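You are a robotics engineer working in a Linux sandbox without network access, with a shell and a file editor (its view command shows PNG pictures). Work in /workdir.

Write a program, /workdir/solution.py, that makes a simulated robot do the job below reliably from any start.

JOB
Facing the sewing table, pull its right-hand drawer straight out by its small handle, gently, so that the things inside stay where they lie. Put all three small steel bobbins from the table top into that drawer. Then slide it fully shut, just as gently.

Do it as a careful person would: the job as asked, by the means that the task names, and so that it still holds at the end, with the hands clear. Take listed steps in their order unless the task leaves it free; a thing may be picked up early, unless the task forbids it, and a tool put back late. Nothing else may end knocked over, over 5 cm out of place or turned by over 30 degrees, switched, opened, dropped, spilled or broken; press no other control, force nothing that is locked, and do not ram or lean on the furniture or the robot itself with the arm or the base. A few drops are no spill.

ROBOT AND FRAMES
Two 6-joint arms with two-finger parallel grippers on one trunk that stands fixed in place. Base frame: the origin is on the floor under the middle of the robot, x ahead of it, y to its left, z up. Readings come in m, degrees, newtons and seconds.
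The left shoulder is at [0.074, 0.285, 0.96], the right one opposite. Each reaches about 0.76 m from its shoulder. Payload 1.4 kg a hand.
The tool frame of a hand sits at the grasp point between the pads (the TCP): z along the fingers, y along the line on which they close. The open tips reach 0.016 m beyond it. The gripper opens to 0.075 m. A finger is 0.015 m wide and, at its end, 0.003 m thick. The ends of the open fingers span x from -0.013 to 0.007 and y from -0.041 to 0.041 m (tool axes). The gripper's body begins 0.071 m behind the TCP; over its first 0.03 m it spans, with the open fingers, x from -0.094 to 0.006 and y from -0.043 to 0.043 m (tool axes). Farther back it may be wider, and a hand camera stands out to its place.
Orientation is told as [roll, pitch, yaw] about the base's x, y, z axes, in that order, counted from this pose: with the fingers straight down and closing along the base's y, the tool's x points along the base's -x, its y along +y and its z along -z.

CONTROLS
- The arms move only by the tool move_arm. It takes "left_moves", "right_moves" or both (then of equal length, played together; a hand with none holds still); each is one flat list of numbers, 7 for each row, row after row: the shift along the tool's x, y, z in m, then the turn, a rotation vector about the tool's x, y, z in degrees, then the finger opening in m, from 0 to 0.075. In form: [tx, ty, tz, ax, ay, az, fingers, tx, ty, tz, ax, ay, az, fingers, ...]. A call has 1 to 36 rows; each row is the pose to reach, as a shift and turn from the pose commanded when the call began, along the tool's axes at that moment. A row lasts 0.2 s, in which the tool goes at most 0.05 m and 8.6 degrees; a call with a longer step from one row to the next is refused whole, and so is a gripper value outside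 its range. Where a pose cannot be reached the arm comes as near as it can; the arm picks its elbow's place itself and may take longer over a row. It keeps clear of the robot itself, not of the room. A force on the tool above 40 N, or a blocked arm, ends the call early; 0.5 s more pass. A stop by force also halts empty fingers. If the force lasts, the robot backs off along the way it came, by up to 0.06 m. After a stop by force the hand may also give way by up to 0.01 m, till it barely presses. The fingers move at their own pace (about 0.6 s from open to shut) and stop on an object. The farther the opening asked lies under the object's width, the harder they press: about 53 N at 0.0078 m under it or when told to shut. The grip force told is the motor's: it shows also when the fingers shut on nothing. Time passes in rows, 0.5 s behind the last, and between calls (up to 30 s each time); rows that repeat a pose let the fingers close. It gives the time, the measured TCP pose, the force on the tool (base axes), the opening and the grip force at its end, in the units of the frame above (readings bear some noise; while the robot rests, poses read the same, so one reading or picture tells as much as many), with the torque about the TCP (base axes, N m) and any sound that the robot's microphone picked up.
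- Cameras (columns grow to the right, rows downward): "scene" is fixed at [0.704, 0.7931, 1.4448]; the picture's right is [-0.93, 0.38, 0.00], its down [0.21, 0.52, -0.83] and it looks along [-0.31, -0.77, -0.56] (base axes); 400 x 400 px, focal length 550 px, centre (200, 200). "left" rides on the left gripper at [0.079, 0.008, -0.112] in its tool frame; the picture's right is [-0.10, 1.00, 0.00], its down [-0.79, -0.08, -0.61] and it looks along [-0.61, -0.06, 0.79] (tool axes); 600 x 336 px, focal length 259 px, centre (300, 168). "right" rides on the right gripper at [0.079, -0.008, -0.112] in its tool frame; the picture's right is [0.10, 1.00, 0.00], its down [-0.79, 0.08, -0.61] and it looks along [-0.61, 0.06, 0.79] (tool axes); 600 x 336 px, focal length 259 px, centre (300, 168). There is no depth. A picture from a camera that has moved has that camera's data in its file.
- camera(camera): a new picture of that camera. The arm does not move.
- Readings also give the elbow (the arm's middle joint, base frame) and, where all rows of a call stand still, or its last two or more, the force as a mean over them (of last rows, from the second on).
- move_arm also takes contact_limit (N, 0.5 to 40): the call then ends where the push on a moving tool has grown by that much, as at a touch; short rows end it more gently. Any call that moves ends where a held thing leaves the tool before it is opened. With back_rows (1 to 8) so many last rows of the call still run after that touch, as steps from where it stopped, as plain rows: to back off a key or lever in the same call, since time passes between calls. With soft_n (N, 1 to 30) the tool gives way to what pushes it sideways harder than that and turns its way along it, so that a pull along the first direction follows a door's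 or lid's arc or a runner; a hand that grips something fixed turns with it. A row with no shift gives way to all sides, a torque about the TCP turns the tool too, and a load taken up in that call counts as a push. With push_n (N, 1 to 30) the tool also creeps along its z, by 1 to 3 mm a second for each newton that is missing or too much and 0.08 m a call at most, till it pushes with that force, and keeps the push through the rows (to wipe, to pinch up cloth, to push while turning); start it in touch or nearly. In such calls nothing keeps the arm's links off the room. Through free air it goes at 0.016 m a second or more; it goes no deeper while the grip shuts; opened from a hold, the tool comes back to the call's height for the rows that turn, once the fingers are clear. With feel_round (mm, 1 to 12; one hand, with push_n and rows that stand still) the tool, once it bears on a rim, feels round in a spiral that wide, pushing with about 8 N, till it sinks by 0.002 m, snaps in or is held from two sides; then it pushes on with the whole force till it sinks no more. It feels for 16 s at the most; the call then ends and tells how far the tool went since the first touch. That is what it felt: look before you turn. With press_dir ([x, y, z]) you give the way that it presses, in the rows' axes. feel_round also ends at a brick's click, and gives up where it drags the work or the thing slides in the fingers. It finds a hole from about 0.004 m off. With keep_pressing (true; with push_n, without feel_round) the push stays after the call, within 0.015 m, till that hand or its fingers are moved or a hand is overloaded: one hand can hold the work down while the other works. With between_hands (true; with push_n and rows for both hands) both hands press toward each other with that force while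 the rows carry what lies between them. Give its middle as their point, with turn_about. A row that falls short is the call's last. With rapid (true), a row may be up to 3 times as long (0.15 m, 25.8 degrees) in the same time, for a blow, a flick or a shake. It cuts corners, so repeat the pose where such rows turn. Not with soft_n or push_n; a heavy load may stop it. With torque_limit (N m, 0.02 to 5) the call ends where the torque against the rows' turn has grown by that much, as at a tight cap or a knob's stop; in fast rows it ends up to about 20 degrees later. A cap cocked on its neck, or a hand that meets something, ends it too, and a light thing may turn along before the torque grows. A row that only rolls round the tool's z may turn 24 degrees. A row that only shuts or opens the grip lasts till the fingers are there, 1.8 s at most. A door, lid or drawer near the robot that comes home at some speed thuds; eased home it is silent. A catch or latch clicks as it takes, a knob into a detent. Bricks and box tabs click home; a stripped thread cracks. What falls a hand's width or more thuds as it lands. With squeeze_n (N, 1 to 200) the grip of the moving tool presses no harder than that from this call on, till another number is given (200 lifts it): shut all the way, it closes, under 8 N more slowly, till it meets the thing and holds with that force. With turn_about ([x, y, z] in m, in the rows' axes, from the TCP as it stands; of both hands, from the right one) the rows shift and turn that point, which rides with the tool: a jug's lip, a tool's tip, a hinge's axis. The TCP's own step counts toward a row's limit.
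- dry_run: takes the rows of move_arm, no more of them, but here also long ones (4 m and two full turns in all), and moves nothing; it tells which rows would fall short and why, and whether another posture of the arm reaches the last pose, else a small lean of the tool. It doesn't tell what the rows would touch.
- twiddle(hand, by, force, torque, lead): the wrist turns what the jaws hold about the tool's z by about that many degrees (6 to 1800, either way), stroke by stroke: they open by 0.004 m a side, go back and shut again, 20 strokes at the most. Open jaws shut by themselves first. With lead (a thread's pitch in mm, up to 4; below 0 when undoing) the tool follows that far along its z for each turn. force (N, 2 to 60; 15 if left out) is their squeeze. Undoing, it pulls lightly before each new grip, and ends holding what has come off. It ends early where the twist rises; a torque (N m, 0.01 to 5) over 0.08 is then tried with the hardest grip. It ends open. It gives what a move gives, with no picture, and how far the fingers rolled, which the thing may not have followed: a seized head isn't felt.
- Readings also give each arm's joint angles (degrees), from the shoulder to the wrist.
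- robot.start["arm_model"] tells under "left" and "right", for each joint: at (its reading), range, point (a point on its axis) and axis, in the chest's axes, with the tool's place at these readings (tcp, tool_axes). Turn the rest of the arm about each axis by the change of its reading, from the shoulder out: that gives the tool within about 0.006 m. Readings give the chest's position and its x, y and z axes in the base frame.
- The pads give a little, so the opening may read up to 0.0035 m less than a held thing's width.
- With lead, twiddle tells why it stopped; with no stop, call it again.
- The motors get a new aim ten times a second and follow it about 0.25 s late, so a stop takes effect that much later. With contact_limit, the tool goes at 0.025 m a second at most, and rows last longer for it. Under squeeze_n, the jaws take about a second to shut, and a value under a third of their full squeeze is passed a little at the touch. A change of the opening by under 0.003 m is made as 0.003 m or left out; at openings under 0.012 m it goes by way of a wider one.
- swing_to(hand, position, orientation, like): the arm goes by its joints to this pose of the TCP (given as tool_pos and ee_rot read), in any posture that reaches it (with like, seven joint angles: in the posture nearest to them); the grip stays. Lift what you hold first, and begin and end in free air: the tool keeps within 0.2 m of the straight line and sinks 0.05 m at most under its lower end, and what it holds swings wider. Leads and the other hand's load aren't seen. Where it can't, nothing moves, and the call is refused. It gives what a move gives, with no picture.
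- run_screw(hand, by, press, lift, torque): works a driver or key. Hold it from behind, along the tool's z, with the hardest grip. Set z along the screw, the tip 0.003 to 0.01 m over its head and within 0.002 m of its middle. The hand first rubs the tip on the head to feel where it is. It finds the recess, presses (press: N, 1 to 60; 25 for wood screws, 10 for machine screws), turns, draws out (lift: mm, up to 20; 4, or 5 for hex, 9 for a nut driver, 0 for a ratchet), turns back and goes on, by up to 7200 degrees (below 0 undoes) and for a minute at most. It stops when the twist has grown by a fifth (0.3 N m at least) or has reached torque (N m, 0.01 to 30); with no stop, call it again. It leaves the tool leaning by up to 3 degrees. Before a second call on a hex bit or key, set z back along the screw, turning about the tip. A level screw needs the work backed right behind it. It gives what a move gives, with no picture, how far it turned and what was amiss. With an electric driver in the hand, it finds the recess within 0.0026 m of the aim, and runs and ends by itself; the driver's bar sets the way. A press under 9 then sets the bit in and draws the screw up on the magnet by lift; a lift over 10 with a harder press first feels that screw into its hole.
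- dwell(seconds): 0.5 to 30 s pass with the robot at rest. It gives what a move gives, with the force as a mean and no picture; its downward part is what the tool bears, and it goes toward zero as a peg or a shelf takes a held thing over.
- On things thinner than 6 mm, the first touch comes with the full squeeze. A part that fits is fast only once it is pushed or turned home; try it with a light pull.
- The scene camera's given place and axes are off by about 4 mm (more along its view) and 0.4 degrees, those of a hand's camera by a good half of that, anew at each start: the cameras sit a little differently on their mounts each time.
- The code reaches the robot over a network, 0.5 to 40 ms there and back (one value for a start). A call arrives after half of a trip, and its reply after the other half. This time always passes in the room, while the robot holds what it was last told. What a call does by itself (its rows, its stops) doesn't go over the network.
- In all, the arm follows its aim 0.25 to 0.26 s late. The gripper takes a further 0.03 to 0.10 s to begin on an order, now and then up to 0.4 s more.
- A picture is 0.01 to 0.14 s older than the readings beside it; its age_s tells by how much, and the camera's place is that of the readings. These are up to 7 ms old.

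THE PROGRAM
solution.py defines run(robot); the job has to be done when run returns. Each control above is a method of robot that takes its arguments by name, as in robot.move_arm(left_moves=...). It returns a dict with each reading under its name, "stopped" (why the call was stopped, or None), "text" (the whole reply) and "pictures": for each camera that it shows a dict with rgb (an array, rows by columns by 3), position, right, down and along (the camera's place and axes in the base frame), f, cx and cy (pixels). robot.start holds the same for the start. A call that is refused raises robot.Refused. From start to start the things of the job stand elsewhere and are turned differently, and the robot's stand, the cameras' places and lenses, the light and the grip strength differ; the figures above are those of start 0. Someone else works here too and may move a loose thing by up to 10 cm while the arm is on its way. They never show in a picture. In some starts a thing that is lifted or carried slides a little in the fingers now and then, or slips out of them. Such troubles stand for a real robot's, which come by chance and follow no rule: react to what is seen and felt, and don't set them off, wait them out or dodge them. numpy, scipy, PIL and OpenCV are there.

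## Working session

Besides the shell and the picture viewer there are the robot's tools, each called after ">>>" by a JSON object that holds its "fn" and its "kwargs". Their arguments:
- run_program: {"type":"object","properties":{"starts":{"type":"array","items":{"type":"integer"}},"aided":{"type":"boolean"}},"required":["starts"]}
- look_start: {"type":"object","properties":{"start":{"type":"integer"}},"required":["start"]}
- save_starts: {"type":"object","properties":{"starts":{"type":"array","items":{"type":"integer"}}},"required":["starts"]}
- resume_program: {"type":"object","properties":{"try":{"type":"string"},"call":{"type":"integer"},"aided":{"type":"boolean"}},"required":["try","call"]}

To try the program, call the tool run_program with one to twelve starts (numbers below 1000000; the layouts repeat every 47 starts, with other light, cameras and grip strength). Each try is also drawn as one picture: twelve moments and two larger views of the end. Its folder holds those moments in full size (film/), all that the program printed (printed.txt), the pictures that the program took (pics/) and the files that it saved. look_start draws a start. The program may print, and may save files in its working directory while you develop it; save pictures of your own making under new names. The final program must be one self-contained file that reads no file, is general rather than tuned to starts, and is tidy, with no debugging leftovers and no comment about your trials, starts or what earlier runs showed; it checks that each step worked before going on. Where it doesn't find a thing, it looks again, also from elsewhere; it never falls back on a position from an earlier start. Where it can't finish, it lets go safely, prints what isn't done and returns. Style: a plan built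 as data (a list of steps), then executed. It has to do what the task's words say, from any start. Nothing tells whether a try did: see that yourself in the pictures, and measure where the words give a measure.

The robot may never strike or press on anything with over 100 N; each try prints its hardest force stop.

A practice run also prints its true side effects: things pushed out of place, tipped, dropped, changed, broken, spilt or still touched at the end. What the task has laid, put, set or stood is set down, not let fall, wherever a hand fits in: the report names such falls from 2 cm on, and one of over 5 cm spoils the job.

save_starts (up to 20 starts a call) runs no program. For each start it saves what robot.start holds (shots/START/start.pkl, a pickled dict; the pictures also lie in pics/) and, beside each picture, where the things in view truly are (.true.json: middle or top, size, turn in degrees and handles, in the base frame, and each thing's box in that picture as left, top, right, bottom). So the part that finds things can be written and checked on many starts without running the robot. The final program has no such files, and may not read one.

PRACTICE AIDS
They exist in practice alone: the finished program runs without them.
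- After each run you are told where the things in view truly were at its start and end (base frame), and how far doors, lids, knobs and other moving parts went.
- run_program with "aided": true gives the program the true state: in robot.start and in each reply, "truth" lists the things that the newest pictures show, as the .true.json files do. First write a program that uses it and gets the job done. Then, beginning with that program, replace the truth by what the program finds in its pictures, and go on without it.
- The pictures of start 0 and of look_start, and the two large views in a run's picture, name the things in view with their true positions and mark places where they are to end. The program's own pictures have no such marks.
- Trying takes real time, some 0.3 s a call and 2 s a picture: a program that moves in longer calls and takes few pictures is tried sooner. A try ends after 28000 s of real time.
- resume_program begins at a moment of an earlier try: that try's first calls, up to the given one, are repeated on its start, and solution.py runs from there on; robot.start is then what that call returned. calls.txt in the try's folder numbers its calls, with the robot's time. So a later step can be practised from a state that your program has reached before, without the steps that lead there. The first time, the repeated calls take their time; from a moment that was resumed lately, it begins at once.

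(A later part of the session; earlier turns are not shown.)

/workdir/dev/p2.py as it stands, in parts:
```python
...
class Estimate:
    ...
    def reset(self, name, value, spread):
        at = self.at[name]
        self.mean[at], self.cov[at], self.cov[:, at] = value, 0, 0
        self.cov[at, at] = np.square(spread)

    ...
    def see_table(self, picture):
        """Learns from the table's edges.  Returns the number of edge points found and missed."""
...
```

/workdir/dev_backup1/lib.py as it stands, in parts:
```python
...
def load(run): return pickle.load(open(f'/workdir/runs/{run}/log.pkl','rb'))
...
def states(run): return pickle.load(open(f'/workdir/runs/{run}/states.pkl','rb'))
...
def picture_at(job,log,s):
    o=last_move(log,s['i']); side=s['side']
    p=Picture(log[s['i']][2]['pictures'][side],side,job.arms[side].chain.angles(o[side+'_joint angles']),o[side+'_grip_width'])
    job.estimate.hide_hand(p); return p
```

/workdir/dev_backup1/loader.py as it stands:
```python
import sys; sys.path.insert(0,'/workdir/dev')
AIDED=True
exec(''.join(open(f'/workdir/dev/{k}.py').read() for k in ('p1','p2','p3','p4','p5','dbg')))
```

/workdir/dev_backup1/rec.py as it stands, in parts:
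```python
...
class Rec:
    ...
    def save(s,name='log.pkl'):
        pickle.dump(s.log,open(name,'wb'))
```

View /tmp/d1.png

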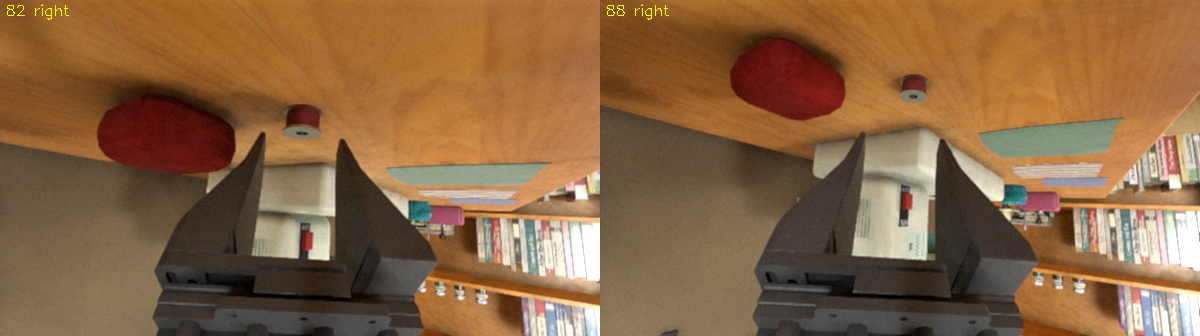

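```bash
cd /workdir/dev && cat > t_shut.py <<'E'
from lib import *
for run in sorted(glob.glob('/workdir/runs/018_*')):
    run=os.path.basename(run); log=load(run); S=states(run); job=Job(types.SimpleNamespace(start=log[0][2])); e=job.estimate
    k=[k for k in range(1,len(S)) if S[k]['mean'][3]<.02 and S[k-1]['mean'][3]>.2][0]; out=[]
    for prior in (-0.008,0,0.008,0.016):
        e.mean,e.cov=S[k-1]['mean'].copy(),S[k-1]['cov'].copy(); e.last[S[k-1]['side']]=picture_at(job,log,S[k-1]).angles
        e.reset('drawer',[prior],[0.008]); r=e.see_table(picture_at(job,log,S[k])); out.append('%.1f±%.1f %s'%(e['drawer'][0]*1e3,e.cov[3,3]**.5*1e3,r))
    print(run,S[k]['side'],S[k]['i'],*out,sep='  ')
E
python t_shut.py; python - <<'E'
from lib import *
from PIL import Image
ims=[]
for run,i in (('018_start60',118),('018_start77',112),('018_start175',136),('018_start73',110)):
    ims.append(np.asarray(list(load(run)[i][2]['pictures'].values())[0]['rgb'],np.uint8))
Image.fromarray(np.vstack([np.hstack(ims[:2]),np.hstack(ims[2:])])).save('/tmp/d2.png')
E
```

```text
018_start134  left  137  -0.8±1.0 (57, 20)  -0.4±1.0 (60, 16)  -0.2±1.0 (57, 17)  16.0±8.0 (29, 43)
018_start175  left  136  5.7±2.1 (44, 14)  6.5±2.3 (41, 19)  7.2±2.4 (43, 17)  8.2±2.5 (49, 12)
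018_start60  right  118  -5.8±0.6 (64, 5)  1.8±0.5 (60, 11)  2.0±0.6 (60, 10)  1.7±0.6 (49, 22)
018_start67  left  115  3.3±1.2 (41, 9)  3.4±1.2 (44, 4)  4.2±1.3 (28, 5)  -1.1±1.6 (23, 2)
018_start72  left  111  14.4±1.7 (45, 11)  15.0±1.7 (45, 12)  15.4±1.7 (39, 17)  10.8±2.3 (34, 23)
018_start73  right  110  -1.3±1.3 (67, 13)  -2.6±1.0 (73, 8)  -2.8±1.2 (60, 21)  -2.1±1.3 (73, 8)
018_start77  left  112  4.1±1.9 (52, 6)  4.2±1.9 (50, 8)  5.1±1.9 (54, 5)  5.5±1.9 (47, 12)
018_start95  left  137  1.4±1.1 (61, 10)  -1.0±1.1 (53, 11)  0.2±1.6 (49, 10)  1.1±1.7 (51, 8)
```

View /tmp/d2.png

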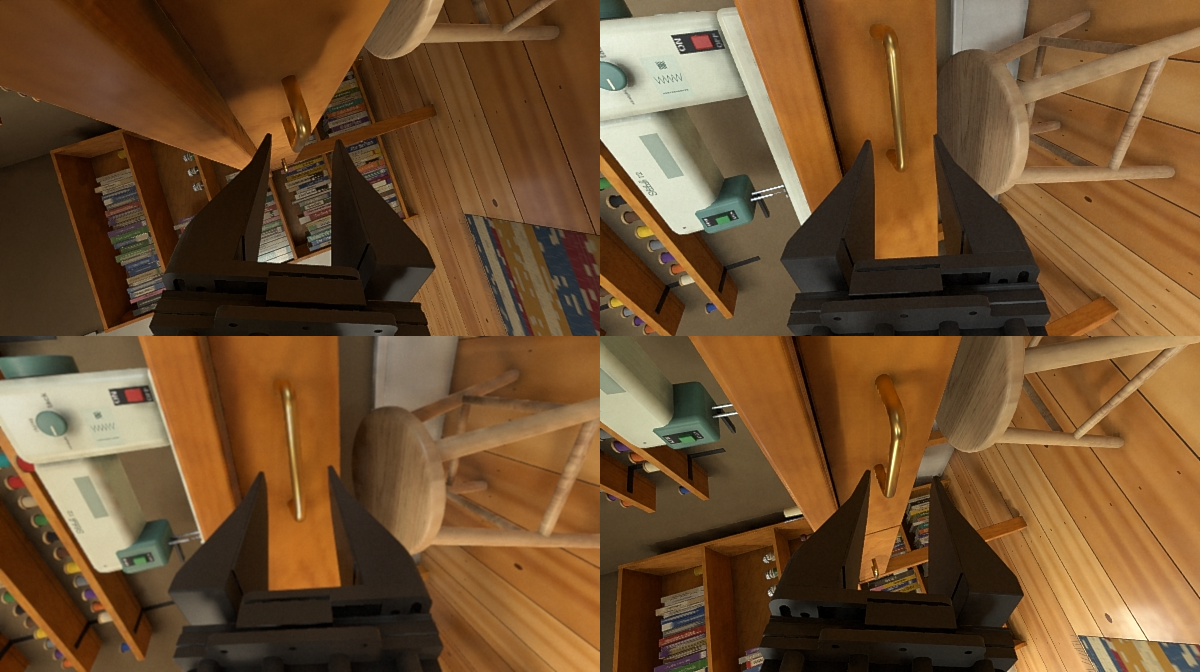

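```bash
cd /workdir; ls; ls dev; wc -l dev/p*.py; cat dev/loader.py; cat dev/p1.py
```

```text
dev
dev_backup1
pics
runs
shots
solution.py
start0
__pycache__
a.jpg
b.png
ba.py
ba2.py
ba_2.pkl
ba_3.pkl
ba_8.pkl
camerr.py
chroma.py
crop.py
dbg.py
det.pkl
edges.py
fing.py
fing2.py
fit1.py
fit2.py
fit3.py
geo.json
hands.jpg
kin.py
layouts.pkl
lib.py
loader.py
med_left.png
med_right.png
mkdata.py
mont.py
mosaic.py
p1.py
p2.py
p3.py
p4.py
p5.py
pics.py
places.pkl
rec.py
scene0.jpg
scene1.jpg
scene2.jpg
scene3.jpg
sheet.py
sheet2.py
summ.py
t_cu.py
t_cu2.py
t_det.py
t_draw.py
t_est.py
t_feat.py
t_find.py
t_handle.py
t_hold.py
t_k.py
t_lag.py
t_over.py
t_plan.py
t_push.py
t_scene.py
t_show.py
t_shut.py
t_tint.py
zoom.py
  407 dev/p1.py
  207 dev/p2.py
  217 dev/p3.py
  130 dev/p4.py
  356 dev/p5.py
   13 dev/pics.py
 1330 total
import sys; sys.path.insert(0,'/workdir/dev')
MODE=''
exec(''.join(open(f'/workdir/dev/{k}.py').read() for k in ('p1','p2','p3','p4','p5','dbg')))
"""Open the sewing table's right-hand drawer, put the three bobbins in, and shut it.

The table is found by its edges.  Every hand picture then refines one estimate that holds the
table's place, the drawer's opening, the bobbins' places and the errors of the arms and cameras.

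Things are placed in the table's frame: its origin is on the floor under the middle of the shut
drawer's handle, u runs into the table, v to the left of someone facing it, z up.
"""
import copy
import re
from collections import namedtuple

import cv2
import numpy as np
from scipy import ndimage
from scipy.spatial.transform import Rotation

# ---------------------------------------------------------------- sizes of the things (m)

TOP_Z = 0.75
HANDLE = np.array([0.0, 0.0, 0.67])
TOP = np.array([[0.014, -0.335, 0.72], [0.594, 0.865, TOP_Z]])
FRONT = np.array([[0.034, -0.262, 0.622], [0.052, 0.262, 0.717]])
LEFT_FRONT = FRONT + [0, 0.53, 0]
LEG = np.array([[0.034, -0.315, 0.45], [0.084, -0.265, 0.72]])
FRAME = np.array([[0.055, -0.305, 0.63], [0.574, 0.835, 0.72]])
MACHINE = np.array([[0.25, -0.08, TOP_Z], [0.6, 0.865, 1.11]])
WHEEL = np.array([[0.31, -0.1, 0.93], [0.415, -0.08, 1.03]])
BENCH = np.array([[0.0, -1.7, 0.72], [0.6, -0.415, 0.85]])
INSIDE = np.array([[0.064, -0.2385, 0.636], [0.46, 0.2385, 0.706]])
WALL = 0.012
PULL = 0.25
STRONGEST, RUNNER = 32, 0.001
DRAG_PRESS = 3
TRUNK = np.array([[[-0.15, -0.4, 0.8], [0.16, 0.4, 0.86]], [[-0.085, -0.085, 0], [0.085, 0.085, 0.8]]])
BOBBIN_RADIUS, BOBBIN_HEIGHT = 0.011, 0.014

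U, V, Z = np.eye(3)
WIDE, HANDLE_OPENING, BOBBIN_OPENING = 0.075, 0.036, 0.042


class Setback(Exception):
    """An attempt at a step did not work."""


# ---------------------------------------------------------------- geometry

def unit(v):
    return v / np.maximum(np.linalg.norm(v, axis=-1, keepdims=True), 1e-12)


def spin(axis, angle):
    """Rotation matrices about the coordinate axis 0, 1 or 2."""
    c, s = np.cos(angle), np.sin(angle)
    m = np.zeros(np.shape(angle) + (3, 3))
    a, b = (axis + 1) % 3, (axis + 2) % 3
    m[..., axis, axis] = 1
    m[..., a, a], m[..., a, b], m[..., b, a], m[..., b, b] = c, -s, s, c
    return m


FINGERS_DOWN = np.diag([-1.0, 1.0, -1.0])


def aim(heading, dip, roll=0.0):
    """Tool axes for fingers that point to a heading and dip below the level (degrees)."""
    heading, dip, roll = (np.radians(np.asarray(a, float)) for a in (heading, dip, roll))
    return spin(2, heading) @ spin(1, dip - np.pi / 2) @ FINGERS_DOWN @ spin(2, roll)


def grid(*axes):
    return [a.ravel() for a in np.meshgrid(*axes, indexing="ij")]


def nearest(point, others):
    """The level distance to the nearest of some other points, and its index."""
    return min(((np.hypot(*(point - other)[:2]), k) for k, other in enumerate(others)), default=(np.inf, 0))


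def box_distance(points, box):
    """Signed distance of points from an upright box."""
    d = np.abs(points - box.mean(0)) - (box[1] - box[0]) / 2
    return np.linalg.norm(np.maximum(d, 0), axis=-1) + np.minimum(d.max(-1), 0)


def in_sight(points, eye, boxes):
    """Which points no box hides from the eye."""
    ray = points - eye
    ray = np.where(np.abs(ray) < 1e-9, 1e-9, ray)
    free = np.ones(len(points), bool)
    for low, high in boxes:
        a, b = (low + 3e-4 - eye) / ray, (high - 3e-4 - eye) / ray
        enter, leave = np.minimum(a, b).max(1), np.maximum(a, b).min(1)
        free &= ~((enter < leave) & (leave > 0) & (enter < 1))
    return free


def along_line(a, b, step):
    """Points on a segment, with its direction at each."""
    a, b = np.asarray(a, float), np.asarray(b, float)
    count = max(2, int(np.linalg.norm(b - a) / step))
    share = (np.arange(count)[:, None] + 0.5) / count
    return np.hstack([a + share * (b - a), np.tile(unit(b - a), (count, 1))])


def box_edges(box, step):
    lines = []
    for axis in range(3):
        for i, j in ((0, 0), (0, 1), (1, 0), (1, 1)):
            a = box[0].copy()
            a[(axis + 1) % 3], a[(axis + 2) % 3] = box[i, (axis + 1) % 3], box[j, (axis + 2) % 3]
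            b = a.copy()
            b[axis] = box[1, axis]
            lines.append(along_line(a, b, step))
    return np.vstack(lines)


# ---------------------------------------------------------------- the arms

class Chain:
    """Kinematics of one arm.  Angles are in radians, from the posture with the upper arm upright
    and the fingers down; all functions take whole arrays of postures or poses."""

    UPPER, FOREARM, WRIST = 0.264, np.array([0.245, 0.0, 0.06]), 0.074
    HAND = np.array([0.044, 0.0, 0.1663])
    JOINTS = [0, 1, 3, 4, 5, 6]
    ZERO = np.array([0, 0, 90, 90, 90, 0])
    KINK = np.arctan2(FOREARM[2], FOREARM[0])

    def __init__(self, start, side):
        model, chest = start["arm_model"][side], np.array(start["chest position"])
        self.base = chest + [*model["point"][0][:2], model["point"][1][2]]
        self.sign = np.array([-1, 1, 1, 1, 1, 1] if side == "left" else [1, 1, 1, 1, -1, -1])
        self.limits = np.sort([self.angles(r) for r in np.transpose(model["range"])], axis=0)

    def angles(self, reading):
        return np.radians(self.sign * (np.asarray(reading)[self.JOINTS] - self.ZERO))

    def links(self, q):
        """Elbow, forearm end, wrist centre, wrist axes, TCP and tool axes."""
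        q = np.moveaxis(q, -1, 0)
        axes = spin(2, q[0])
        shoulder = self.base + 0.02 * axes[..., 0]
        axes = axes @ spin(1, q[1])
        elbow = shoulder + self.UPPER * axes[..., 2]
        axes = axes @ spin(1, q[2])
        end = elbow + axes @ self.FOREARM
        axes = axes @ spin(1, q[3])
        wrist = end - self.WRIST * axes[..., 2]
        tool = axes @ spin(0, q[4]) @ spin(2, q[5]) @ FINGERS_DOWN
        return elbow, end, wrist, axes, wrist + tool @ self.HAND, tool

    def pose(self, q):
        return self.links(q)[-2:]

    def solve(self, position, tool):
        """Angles for a pose, and how much reach is left over (m)."""
        wrist = position - tool @ self.HAND - self.base
        turn = np.arctan2(wrist[..., 1], wrist[..., 0])
        m = spin(2, -turn) @ tool @ FINGERS_DOWN
        pitch = np.arctan2(m[..., 0, 2], m[..., 2, 2])
        out = np.hypot(wrist[..., 0], wrist[..., 1]) - 0.02 + self.WRIST * np.sin(pitch)
        up = wrist[..., 2] + self.WRIST * np.cos(pitch)
        a, b, span = self.UPPER, np.linalg.norm(self.FOREARM), np.hypot(out, up)
        bend = np.arccos(np.clip((span ** 2 - a * a - b * b) / (2 * a * b), -1, 1))
        lean = np.arctan2(out, up) - np.arctan2(b * np.sin(bend), a + b * np.cos(bend))
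        elbow = bend - np.pi / 2 + self.KINK
        q = [turn, lean, elbow, pitch - lean - elbow,
             -np.arcsin(np.clip(m[..., 1, 2], -1, 1)), np.arctan2(m[..., 1, 0], m[..., 1, 1])]
        return np.stack(np.broadcast_arrays(*q), -1), a + b - span

    def room(self, q):
        """Degrees left to the nearest joint stop."""
        return np.degrees(np.minimum(q - self.limits[0], self.limits[1] - q).min(-1))


# The outline of a finger: z, the x of its slanted edge and its thickness (tool frame).
FINGER = np.array([[0.0135, -0.006, 0.003], [0.008, -0.011, 0.004], [-0.012, -0.027, 0.008],
                   [-0.034, -0.040, 0.017], [-0.050, -0.052, 0.023], [-0.071, -0.094, 0.024]])
FINGER_BACK = 0.007


def finger_outline(opening):
    """Points on the fingers' outline as the hand camera sees it, with the outline's direction."""
    lines = []
    for side in (-1, 1):
        outer = [(FINGER_BACK, side * (opening / 2 + thick), z) for z, _, thick in FINGER[1:5]]
        inner = [(x, side * opening / 2, z) for z, x, _ in FINGER[1:4]]
        for line in (outer, inner):
            lines += [along_line(a, b, 0.003) for a, b in zip(line, line[1:])]
    return np.vstack(lines)


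# ---------------------------------------------------------------- pictures

class Picture:
    """A picture with its edge maps.  A hand's picture also keeps the arm's readings."""

    TURNS = 12

    def __init__(self, data, side=None, angles=None, opening=None):
        self.side, self.angles, self.opening = side, angles, opening
        self.rgb = np.asarray(data["rgb"], np.float32)
        self.size = np.array(self.rgb.shape[1::-1])
        self.focal, self.centre = data["f"], np.array([data["cx"], data["cy"]]) - 0.5
        self.eye = np.array(data["position"], float)
        self.axes = Rotation.from_matrix(np.transpose([data["right"], data["down"], data["along"]])).as_matrix()
        self.tint = -np.diff(np.log(cv2.GaussianBlur(self.rgb, (0, 0), 0.6) + 4), axis=2)
        smooth = cv2.GaussianBlur(np.log(self.rgb + 20), (0, 0), 0.8)
        self.gx, self.gy = (cv2.Sobel(smooth, cv2.CV_32F, *order) / 8 for order in ((1, 0), (0, 1)))
        self.hidden = np.zeros(self.rgb.shape[:2], bool)
        self.maps = {}

    def project(self, points, eye, axes):
        d = (points - eye) @ axes
        return self.centre + self.focal * d[..., :2] / np.maximum(d[..., 2:], 1e-3)

    def cells(self, pixels):
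        """Row and column of pixels, and whether the room is in view there."""
        inside = ((pixels > 2) & (pixels < self.size - 3)).all(-1)
        at = np.clip(pixels + 0.5, 0, self.size - 1).astype(int)
        return at[..., 1], at[..., 0], inside & ~self.hidden[at[..., 1], at[..., 0]]

    @staticmethod
    def sample(image, pixels):
        x, y = np.moveaxis(pixels.astype(np.float32), -1, 0)
        return cv2.remap(image, x, y, cv2.INTER_LINEAR, borderMode=cv2.BORDER_REPLICATE)

    def edge_score(self, pixels, normals, blur):
        """How much more like an edge across the normal each pixel is than its surroundings."""
        if blur not in self.maps:
            layers = []
            for turn in np.arange(self.TURNS) * np.pi / self.TURNS:
                c, s = np.float32(np.cos(turn)), np.float32(np.sin(turn))
                across = np.linalg.norm(c * self.gx + s * self.gy, axis=2)
                along = np.linalg.norm(c * self.gy - s * self.gx, axis=2)
                edge = np.clip((across - 1.5 * along - 0.01) / 0.05, 0, 1)
                edge = cv2.GaussianBlur(edge, (0, 0), blur) - cv2.GaussianBlur(edge, (0, 0), 8 + blur)
                layers.append(edge * (1 + blur) / 2)
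            self.maps[blur] = np.array(layers)
        turn = np.round(np.arctan2(normals[..., 1], normals[..., 0]) / np.pi * self.TURNS).astype(int)
        row, column, seen = self.cells(pixels)
        return self.maps[blur][turn % self.TURNS, row, column] * seen

    def nearest_edge(self, pixels, normals, reach):
        """Offset along the normal to the best edge within reach, and that edge's strength."""
        steps = np.arange(-reach, reach + 0.1, 0.5)
        line = pixels[:, None] + steps[:, None] * normals[:, None]
        strength = np.linalg.norm(self.sample(self.gx, line) * normals[:, None, :1]
                                  + self.sample(self.gy, line) * normals[:, None, 1:], axis=2)
        best = (strength * np.exp(-0.5 * (steps / reach) ** 2)).argmax(1).clip(1, len(steps) - 2)
        a, b, c = (strength[np.arange(len(best)), best + k] for k in (-1, 0, 1))
        shift = np.clip(0.5 * (a - c) / np.minimum(a - 2 * b + c, -1e-9), -1, 1)
        return steps[best] + 0.5 * shift, b * (b >= np.maximum(a, c) - 0.003)


def normals_of(pixels, ahead):
    tangent = unit(ahead - pixels)
    return np.stack([-tangent[..., 1], tangent[..., 0]], -1)


def table_edges(eye, opened, step):
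    """The table's edges that an eye can see: point, direction, whether it moves with the drawer,
    and on which side the table lies where the edge is part of its outline (else 0)."""
    front = FRONT - opened * U
    fixed = np.vstack([box_edges(box, step) for box in (TOP, LEFT_FRONT, LEG)])
    fixed = fixed[(fixed[:, 1] < 0.6) & (fixed[:, 2] > LEG[0, 2])]
    edges = np.vstack([fixed, box_edges(front, step)])
    moves = np.arange(len(edges)) >= len(fixed)
    body = np.array([front[0] + [0.018, 0.015, 0.008], [FRAME[0, 0], 0.247, 0.70]])
    wood = [TOP, LEFT_FRONT, LEG, FRAME, front, body]
    seen = in_sight(edges[:, :3], eye, wood + [MACHINE, BENCH])
    edges, moves = edges[seen], moves[seen]
    ray = unit(edges[:, :3] - eye)
    aside = 0.012 * unit(np.cross(ray, edges[:, 3:]))
    side = sum(way * ~in_sight(eye + 3 * (ray + way * aside), eye, wood) for way in (-1, 1))
    return np.column_stack([edges, side]), moves


def table_places(picture, count):
    """The places (x, y and turn in the base frame) at which the table's edges fit a picture best."""
    xs, ys, turns = np.arange(0.45, 0.9, 0.01), np.arange(-0.35, 0.3, 0.01), np.radians(np.arange(-75, 16, 2))
    origins = np.column_stack([*grid(xs, ys), np.zeros(len(xs) * len(ys))])[:, None]
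    scores = []
    for axes in spin(2, turns):
        edges = table_edges((picture.eye - origins.mean((0, 1))) @ axes, 0, 0.035)[0]
        pixels, ahead = (picture.project(origins + (edges[:, :3] + step * edges[:, 3:6]) @ axes.T, picture.eye, picture.axes)
                         for step in (0, 0.005))
        weight = np.minimum(np.linalg.norm(ahead - pixels, axis=-1), 5) * picture.cells(pixels)[2] * np.where(edges[:, 6], 1, 0.5)
        scores.append((picture.edge_score(pixels, normals_of(pixels, ahead), 4) * weight).sum(1) / np.sqrt(weight.sum(1) + 30))
    scores = np.reshape(scores, (len(turns), len(xs), len(ys)))
    peaks = np.argwhere(scores == ndimage.maximum_filter(scores, 7))
    turn, x, y = peaks[np.argsort(-scores[tuple(peaks.T)])[:count]].T
    return np.column_stack([xs[x], ys[y], turns[turn]])


def bobbin_rims(toward_eye):
    """Points, with directions, on a bobbin's upper rim, its hole and the near part of its lower rim."""
    near = np.arctan2(toward_eye[1], toward_eye[0])
    rims = []
    for radius, z, angles in ((BOBBIN_RADIUS, 1, np.arange(0, 360, 12)), (0.0033, 1, np.arange(0, 360, 36)),
                              (BOBBIN_RADIUS, -1, np.arange(-72, 73, 12))):
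        axes = spin(2, near + np.radians(angles))
        rims.append(np.hstack([radius * axes[..., 0] + z * BOBBIN_HEIGHT / 2 * Z, axes[..., 1]]))
    return np.vstack(rims)


class Overview:
    """A picture laid out on the level of the tops of bobbins that lie on a box, a millimetre to the cell."""

    SURE, LIKELY = 2.4, 1.2

    def __init__(self, picture, eye, axes, area, screens):
        self.picture, self.eye, self.axes, self.screens = picture, eye, axes, screens
        u, v = np.meshgrid(*(np.arange(low - 0.03, high + 0.03, 0.001) for low, high in area.T[:2]), indexing="ij")
        self.points = np.dstack([u, v, np.full(u.shape, area[1, 2] + BOBBIN_HEIGHT)])
        self.within = box_distance(self.points[..., :2], area[:, :2]) < 0
        behind = eye + (self.points - eye) * (eye[2] - area[1, 2]) / (eye[2] - self.points[..., 2:])
        self.backed = box_distance(behind[..., :2], area[:, :2]) < -0.003
        self.seen = self.shows(self.points.reshape(-1, 3)).reshape(u.shape)
        pixels = picture.project(self.points, eye, axes)
        self.tint, self.light = picture.sample(picture.tint, pixels), np.log(picture.sample(picture.rgb, pixels).mean(2) + 5)

    def shows(self, points):
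        """Which points are in view, and seen steeply enough from above for their distance."""
        ray = self.eye - points
        plain = ray[:, 2] > 0.15 * np.linalg.norm(ray, axis=1) + 0.6 * (ray ** 2).sum(1)
        pixels = self.picture.project(points, self.eye, self.axes)
        return plain & self.picture.cells(pixels)[2] & in_sight(points, self.eye, self.screens)

    @staticmethod
    def around(values, counted, inner, outer):
        """The mean of the counted values in a ring round each cell, and the share counted."""
        radius = np.hypot(*np.mgrid[-outer:outer + 1, -outer:outer + 1])
        ring = ((radius >= inner) & (radius <= outer)).astype(np.float32)
        total, share = (cv2.filter2D(np.float32(a), -1, ring / ring.sum(), borderType=cv2.BORDER_CONSTANT)
                        for a in (values * counted, counted))
        return total / np.maximum(share, 0.01), share

    def fit_rims(self, centre):
        """How well a bobbin's rims fit the picture near this place, and where they fit best."""
        rims, offsets = bobbin_rims(self.eye - centre), np.arange(-6, 7) * 0.001
        centres = centre + np.column_stack(grid(offsets, offsets, [0]))
        pixels, ahead = (self.picture.project(centres[:, None] + rims[:, :3] + step * rims[:, 3:], self.eye, self.axes)
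                         for step in (0, 0.002))
        fit = self.picture.edge_score(pixels, normals_of(pixels, ahead), 1).mean(1)
        return fit.max(), centres[fit.argmax()]

    def bobbins(self):
        """Scores and centres of the bobbin-sized discs of steel grey, the best first.
        A dark hole in the middle and round rims add to the score."""
        steel = np.clip((0.42 - np.abs(self.tint - 0.22).max(2)) / 0.15, 0, 1)
        disc, whole = self.around(steel, self.seen, 0, 9)
        ring, share = self.around(steel, self.seen & self.backed, 20, 26)
        hole = self.around(self.light, self.seen, 5, 8)[0] - self.around(self.light, self.seen, 0, 2)[0]
        score = disc * (0.75 + 0.25 * self.around(self.backed, self.seen, 0, 12)[0] + 0.6 * np.tanh(hole / 0.5)) - 1.5 * ring
        score = cv2.GaussianBlur(score * ((whole > 0.8) & (share > 0.15) & self.within), (0, 0), 1)
        peaks = (score > 0.3) & (score == ndimage.maximum_filter(score, 21))
        fits = [self.fit_rims(top - BOBBIN_HEIGHT / 2 * Z) for top in self.points[peaks]]
        ranked = sorted(((colour + 5 * fit, centre) for colour, (fit, centre) in zip(score[peaks], fits)), key=lambda hit: -hit[0])
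        found, taken = [], []
        for total, centre in ranked:
            if nearest(centre, taken)[0] > 0.02:
                found.append((total, centre))
                foot = centre + (self.eye - centre) * BOBBIN_HEIGHT / (self.eye - centre)[2]
                taken += [centre, (centre + 2 * foot) / 3]
        return found

    def revise(self, known, least):
        """The bobbins in this picture, and those known ones whose place it does not show."""
        hits = self.bobbins()
        found, faint = ([centre for score, centre in hits if score > limit] for limit in (least, self.LIKELY))
        unclaimed, kept = list(found), []
        for centre in sorted(known, key=lambda centre: nearest(centre, found)):
            if nearest(centre, unclaimed)[0] < 0.03:
                del unclaimed[nearest(centre, unclaimed)[1]]
            elif nearest(centre, found + kept)[0] < 0.02:
                continue
            elif nearest(centre, faint)[0] < 0.015:
                kept.append(faint[nearest(centre, faint)[1]])
            elif not self.shows(centre + 0.02 * np.array([U, V, -U, -V, Z / 2])).all():
                kept.append(centre)
        return found + kept


class Cushion:
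    """Gathers from all pictures where the red pin cushion lies, which the hand has to keep clear of."""

    HALF = np.array([0.031, 0.031, 0.02])

    def __init__(self):
        u, v = np.meshgrid(np.arange(0.02, 0.56, 0.002), np.arange(-0.33, 0.1, 0.002), indexing="ij")
        self.points, self.red = np.dstack([u, v, np.full(u.shape, TOP_Z + self.HALF[2])]), np.zeros(u.shape)
        self.boxes = []

    def see(self, picture, eye, axes):
        """A place belongs to the cushion if it looks red both low down and high up."""
        if eye[2] < TOP_Z + 0.07:
            return
        points = self.points + np.array([-0.015, 0.015])[:, None, None, None] * Z
        row, column, seen = picture.cells(picture.project(points, eye, axes))
        seen &= in_sight(self.points.reshape(-1, 3), eye, [MACHINE]).reshape(self.red.shape)
        red = (picture.tint[row, column, 0] > 0.9) & (picture.tint[row, column, 1] < 0.5)
        self.red += np.where((seen & ~red).any(0), 0.5 * (-0.5 - self.red), seen.any(0) * 0.7 * (1 - self.red))
        score = cv2.GaussianBlur(cv2.blur(self.red, (25, 25)), (0, 0), 4)
        centre = self.points[np.unravel_index(score.argmax(), score.shape)]
        self.boxes = [np.array([centre - self.HALF, centre + self.HALF])] if score.max() > 0.1 else []
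```

```bash
cd /workdir; cat dev/p2.py
```

```text
# ---------------------------------------------------------------- the estimate

class Estimate:
    """An extended Kalman filter over the table's place, the drawer's opening, one bobbin's place
    and, for each arm, its steady joint errors, its joints' play and its camera's mounting."""

    BIAS = np.radians([1.5, 1.5, 2.2, 2.5, 2.2, 2.8])
    PLAY = np.radians([0.25, 0.25, 0.25, 0.35, 0.35, 0.45])
    MOUNT = [0.002, 0.002, 0.003, 0.004, 0.004, 0.004]

    def __init__(self, start, chains):
        self.chains, self.mounts, self.last = chains, {}, {}
        spread = {"table": [1, 1, 1], "drawer": [0.002], "bobbin": [1, 1], "scene": [0.005] * 3 + [0.007] * 3}
        for side in chains:
            spread.update({(side, "bias"): self.BIAS, (side, "play"): self.PLAY, (side, "mount"): self.MOUNT})
        ends = np.cumsum([len(s) for s in spread.values()])
        self.at = {name: np.arange(end - len(s), end) for (name, s), end in zip(spread.items(), ends)}
        self.mean = np.zeros(ends[-1])
        self.cov = np.diag(np.concatenate(list(spread.values())) ** 2)
        self.random = np.random.default_rng(0)
        for side, chain in chains.items():
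            q = self.last[side] = chain.angles(start[side + "_joint angles"])
            tcp, tool = np.array(start[side + "_tool_pos"]), chain.pose(q)[1]
            picture = Picture(start["pictures"][side])
            self.mounts[side] = (picture.eye - tcp) @ tool, tool.T @ picture.axes
            # The joint errors turn the hand far more than they shift its tips.
            shift = np.zeros((3, len(self.mean)))
            shift[:, self.at[side, "bias"]] = (chain.pose(q + 1e-4 * np.eye(6))[0] - chain.pose(q)[0]).T / 1e-4
            self.cov = np.linalg.inv(np.linalg.inv(self.cov) + shift.T @ shift / 0.007 ** 2)

    def __getitem__(self, name):
        return self.mean[self.at[name]]

    def reset(self, name, value, spread):
        at = self.at[name]
        self.mean[at], self.cov[at], self.cov[:, at] = value, 0, 0
        self.cov[at, at] = np.square(spread)

    def shift(self, name, change, spread):
        at = self.at[name]
        self.mean[at] += change
        self.cov[at, at] += np.square(spread)

    def arm_moved(self, side, q):
        """The play in the joints is forgotten as they turn."""
        keep = 0.9 * np.exp(-np.linalg.norm(q - self.last[side]) / 0.4)
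        at, self.last[side] = self.at[side, "play"], q
        self.mean[at] *= keep
        self.cov[at] *= keep
        self.cov[:, at] *= keep
        self.cov[at, at] += (1 - keep ** 2) * self.PLAY ** 2

    def joint_error(self, side, x=None):
        x = self.mean if x is None else x
        return x[self.at[side, "bias"]] + x[self.at[side, "play"]]

    def table(self, x=None):
        """The table frame's origin and axes in the base frame."""
        place = (self.mean if x is None else x)[self.at["table"]]
        return place * [1, 1, 0], spin(2, place[2])

    def tool(self, side, q, x=None):
        """The true TCP and tool axes in the table frame at these motor angles."""
        origin, axes = self.table(x)
        tcp, tool = self.chains[side].pose(q + self.joint_error(side, x))
        return (tcp - origin) @ axes, axes.T @ tool

    def mount(self, side, x=None):
        """The camera's place and axes in the tool frame."""
        error = (self.mean if x is None else x)[self.at[side, "mount"]]
        place, axes = self.mounts[side]
        return place + error[:3], Rotation.from_rotvec(error[3:]).as_matrix() @ axes

    def camera(self, picture, x=None):
        """The true place and axes of a picture's camera in the table frame."""
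        if picture.side is None:
            (origin, axes), error = self.table(x), (self.mean if x is None else x)[self.at["scene"]]
            return (picture.eye + error[:3] - origin) @ axes, axes.T @ Rotation.from_rotvec(error[3:]).as_matrix() @ picture.axes
        tcp, tool = self.tool(picture.side, picture.angles, x)
        place, axes = self.mount(picture.side, x)
        return tcp + tool @ place, tool @ axes

    def slopes(self, predict, x):
        """Pixels for the state x, and how they change with it."""
        pixels = predict(x)
        return pixels, np.stack([(predict(x + step) - pixels) / 1e-6 for step in 1e-6 * np.eye(len(x))], -1)

    def fit_edges(self, picture, predict, edges, noise):
        """Lays a model's edges on the picture.  predict(x, points) gives the pixels of the edge
        points.  Returns the new mean and covariance and, for each point, whether it lies on an edge."""
        points, ahead = edges[:, :3], edges[:, :3] + 0.002 * edges[:, 3:6]
        pixels, slopes = self.slopes(lambda x: predict(x, points), self.mean)
        normals = normals_of(pixels, predict(self.mean, ahead))

        root = np.linalg.cholesky(self.cov + 1e-14 * np.eye(len(self.mean)))
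        moves = slopes @ root
        _, size, ways = np.linalg.svd(np.einsum("nk,nkj->nj", normals, moves), full_matrices=False)
        size, ways = size[:7] / np.sqrt(len(points)), ways[:7]
        moves = moves @ ways.T
        crowd = np.zeros((1, len(size)))
        for blur, step in ((4, np.inf), (4, 6), (3, 4), (2, 2.5), (2, 1.5), (1, 1), (1, 0.5)):
            count = 2500 if step > 3 else 800
            parents = crowd[self.random.integers(len(crowd), size=count)]
            steps = self.random.normal(size=parents.shape) * np.minimum(1.2 if step > 6 else 0.6, step / size)
            crowd = np.vstack([crowd, parents + steps])
            tried = pixels + np.einsum("nkj,cj->cnk", moves, crowd)
            score = picture.edge_score(tried, normals, blur).mean(1) - 0.003 * (crowd ** 2).sum(1)
            crowd = crowd[np.argsort(-score)[:max(8, int(12 * min(step, 5)))]]
        x = self.mean + root @ ways.T @ crowd[0]

        for reach in (4, 3, 2.5, 2):
            pixels, slopes = self.slopes(lambda x: predict(x, points), x)
            offset, strength = picture.nearest_edge(pixels, normals, reach)
            weight = picture.cells(pixels)[2] * np.clip(strength / 0.04 - 0.3, 0, 1) / noise ** 2
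            rows = np.einsum("nk,nkj->nj", normals, slopes) @ root
            prior, change = np.linalg.solve(root, x - self.mean), np.zeros(len(x))
            for _ in range(5):
                trust = weight / (1 + ((offset - rows @ change) / (0.35 * reach)) ** 2)
                information = rows.T @ (rows * trust[:, None]) + np.eye(len(x))
                change = np.linalg.solve(information, rows.T @ (trust * offset) - prior)
            x = x + root @ change
        found = (np.abs(offset - rows @ change) < 1.0) & (strength > 0.02) & (weight > 0)
        return x, root @ np.linalg.solve(information, root.T), found

    def hide_hand(self, picture):
        """Marks the part of a picture that the hand itself covers."""
        mask = np.zeros(picture.hidden.shape, np.uint8)
        half = picture.opening / 2
        parts = [[(x, y, z) for x in (-0.06, 0.016) for y in (-0.06, 0.06) for z in (-0.068, -0.1)]]
        for side in (-1, 1):
            for pair in zip(FINGER, FINGER[1:]):
                parts.append([(x, side * y, z) for z, edge, thick in pair
                              for x, y in ((edge, half), (FINGER_BACK, half), (FINGER_BACK, half + thick))])
        for part in parts:
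            pixels = picture.project(np.array(part), *self.mount(picture.side))
            cv2.fillConvexPoly(mask, cv2.convexHull(np.round(pixels).astype(np.int32)), 1)
        picture.hidden = cv2.dilate(mask, np.ones((9, 9), np.uint8)) > 0

    def see_fingers(self, picture):
        """Learns from the fingers' outline how the camera sits on the hand."""
        def predict(x, points):
            return picture.project(points, *self.mount(picture.side, x))

        mean, cov, found = self.fit_edges(picture, predict, finger_outline(picture.opening), 2.5)
        if found.mean() > 0.6:
            self.mean, self.cov = mean, cov
        self.hide_hand(picture)

    def see_table(self, picture):
        """Learns from the table's edges.  Returns the number of edge points found and missed."""
        if picture.side:
            self.arm_moved(picture.side, picture.angles)
            self.hide_hand(picture)
        eye, axes = self.camera(picture)
        opened = self["drawer"][0]
        edges, moves = table_edges(eye, opened, 0.004)
        pixels = picture.project(edges[:, :3], eye, axes)
        length = np.linalg.norm(picture.project(edges[:, :3] + 0.004 * edges[:, 3:6], eye, axes) - pixels, axis=1)
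        keep = picture.cells(pixels)[2] & ((edges[:, :3] - eye) @ axes[:, 2] > 0.03)
        keep &= np.diff(np.cumsum(length * keep) // 5, prepend=0) > 0
        if keep.sum() < 25:
            return 0, 0

        def predict(x, points):
            slid = (x[self.at["drawer"]] - opened) * moves[keep, None] * U
            return picture.project(points - slid, *self.camera(picture, x))

        mean, cov, found = self.fit_edges(picture, predict, edges[keep], 2.0)
        found = found[edges[keep, 6] != 0]
        if found.sum() > max(10, 0.45 * len(found)):
            self.mean, self.cov = mean, cov
        return int(found.sum()), int((~found).sum())

    def locate_table(self, pictures):
        """Tries each picture's best guesses at the table's place on all pictures, and adopts the
        one that fits best.  Returns False if none fits well."""
        def trial(place, spread, first):
            guess = copy.deepcopy(self)
            guess.reset("table", place, [spread, spread, 2 * spread])
            order = sorted(pictures, key=lambda picture: (picture is not first, picture.side != first.side))
            found, missed = np.sum([guess.see_table(picture) for picture in order], 0)
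            return found - missed / 2, found > max(200, 1.5 * missed), guess

        trials = [trial(place, 0.04 if first.side else 0.01, first) for first in pictures[-5:] for place in table_places(first, 2)]
        trials.append(trial(max(trials, key=lambda t: t[0])[2]["table"], 0.01, pictures[-1]))
        _, fits, best = max(trials, key=lambda t: t[0])
        if fits:
            self.mean, self.cov, self.last = best.mean, best.cov, best.last
        return fits

    def bobbin(self, x=None):
        return np.append((self.mean if x is None else x)[self.at["bobbin"]], TOP_Z + BOBBIN_HEIGHT / 2)

    def see_bobbin(self, picture, expected):
        """Learns from a bobbin on the table near this place.  Returns whether its rims were found."""
        def predict(x, points):
            return picture.project(self.bobbin(x) + points, *self.camera(picture, x))

        if np.linalg.norm(expected - self.bobbin()) > 0.004:
            self.reset("bobbin", expected[:2], [0.003, 0.003])
        self.shift("bobbin", 0, [0.001, 0.001])
        mean, cov, found = self.fit_edges(picture, predict, bobbin_rims(self.camera(picture)[0] - expected), 1.5)
        if found.mean() > 0.3:
            self.mean, self.cov = mean, cov
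        return found.mean() > 0.3
```

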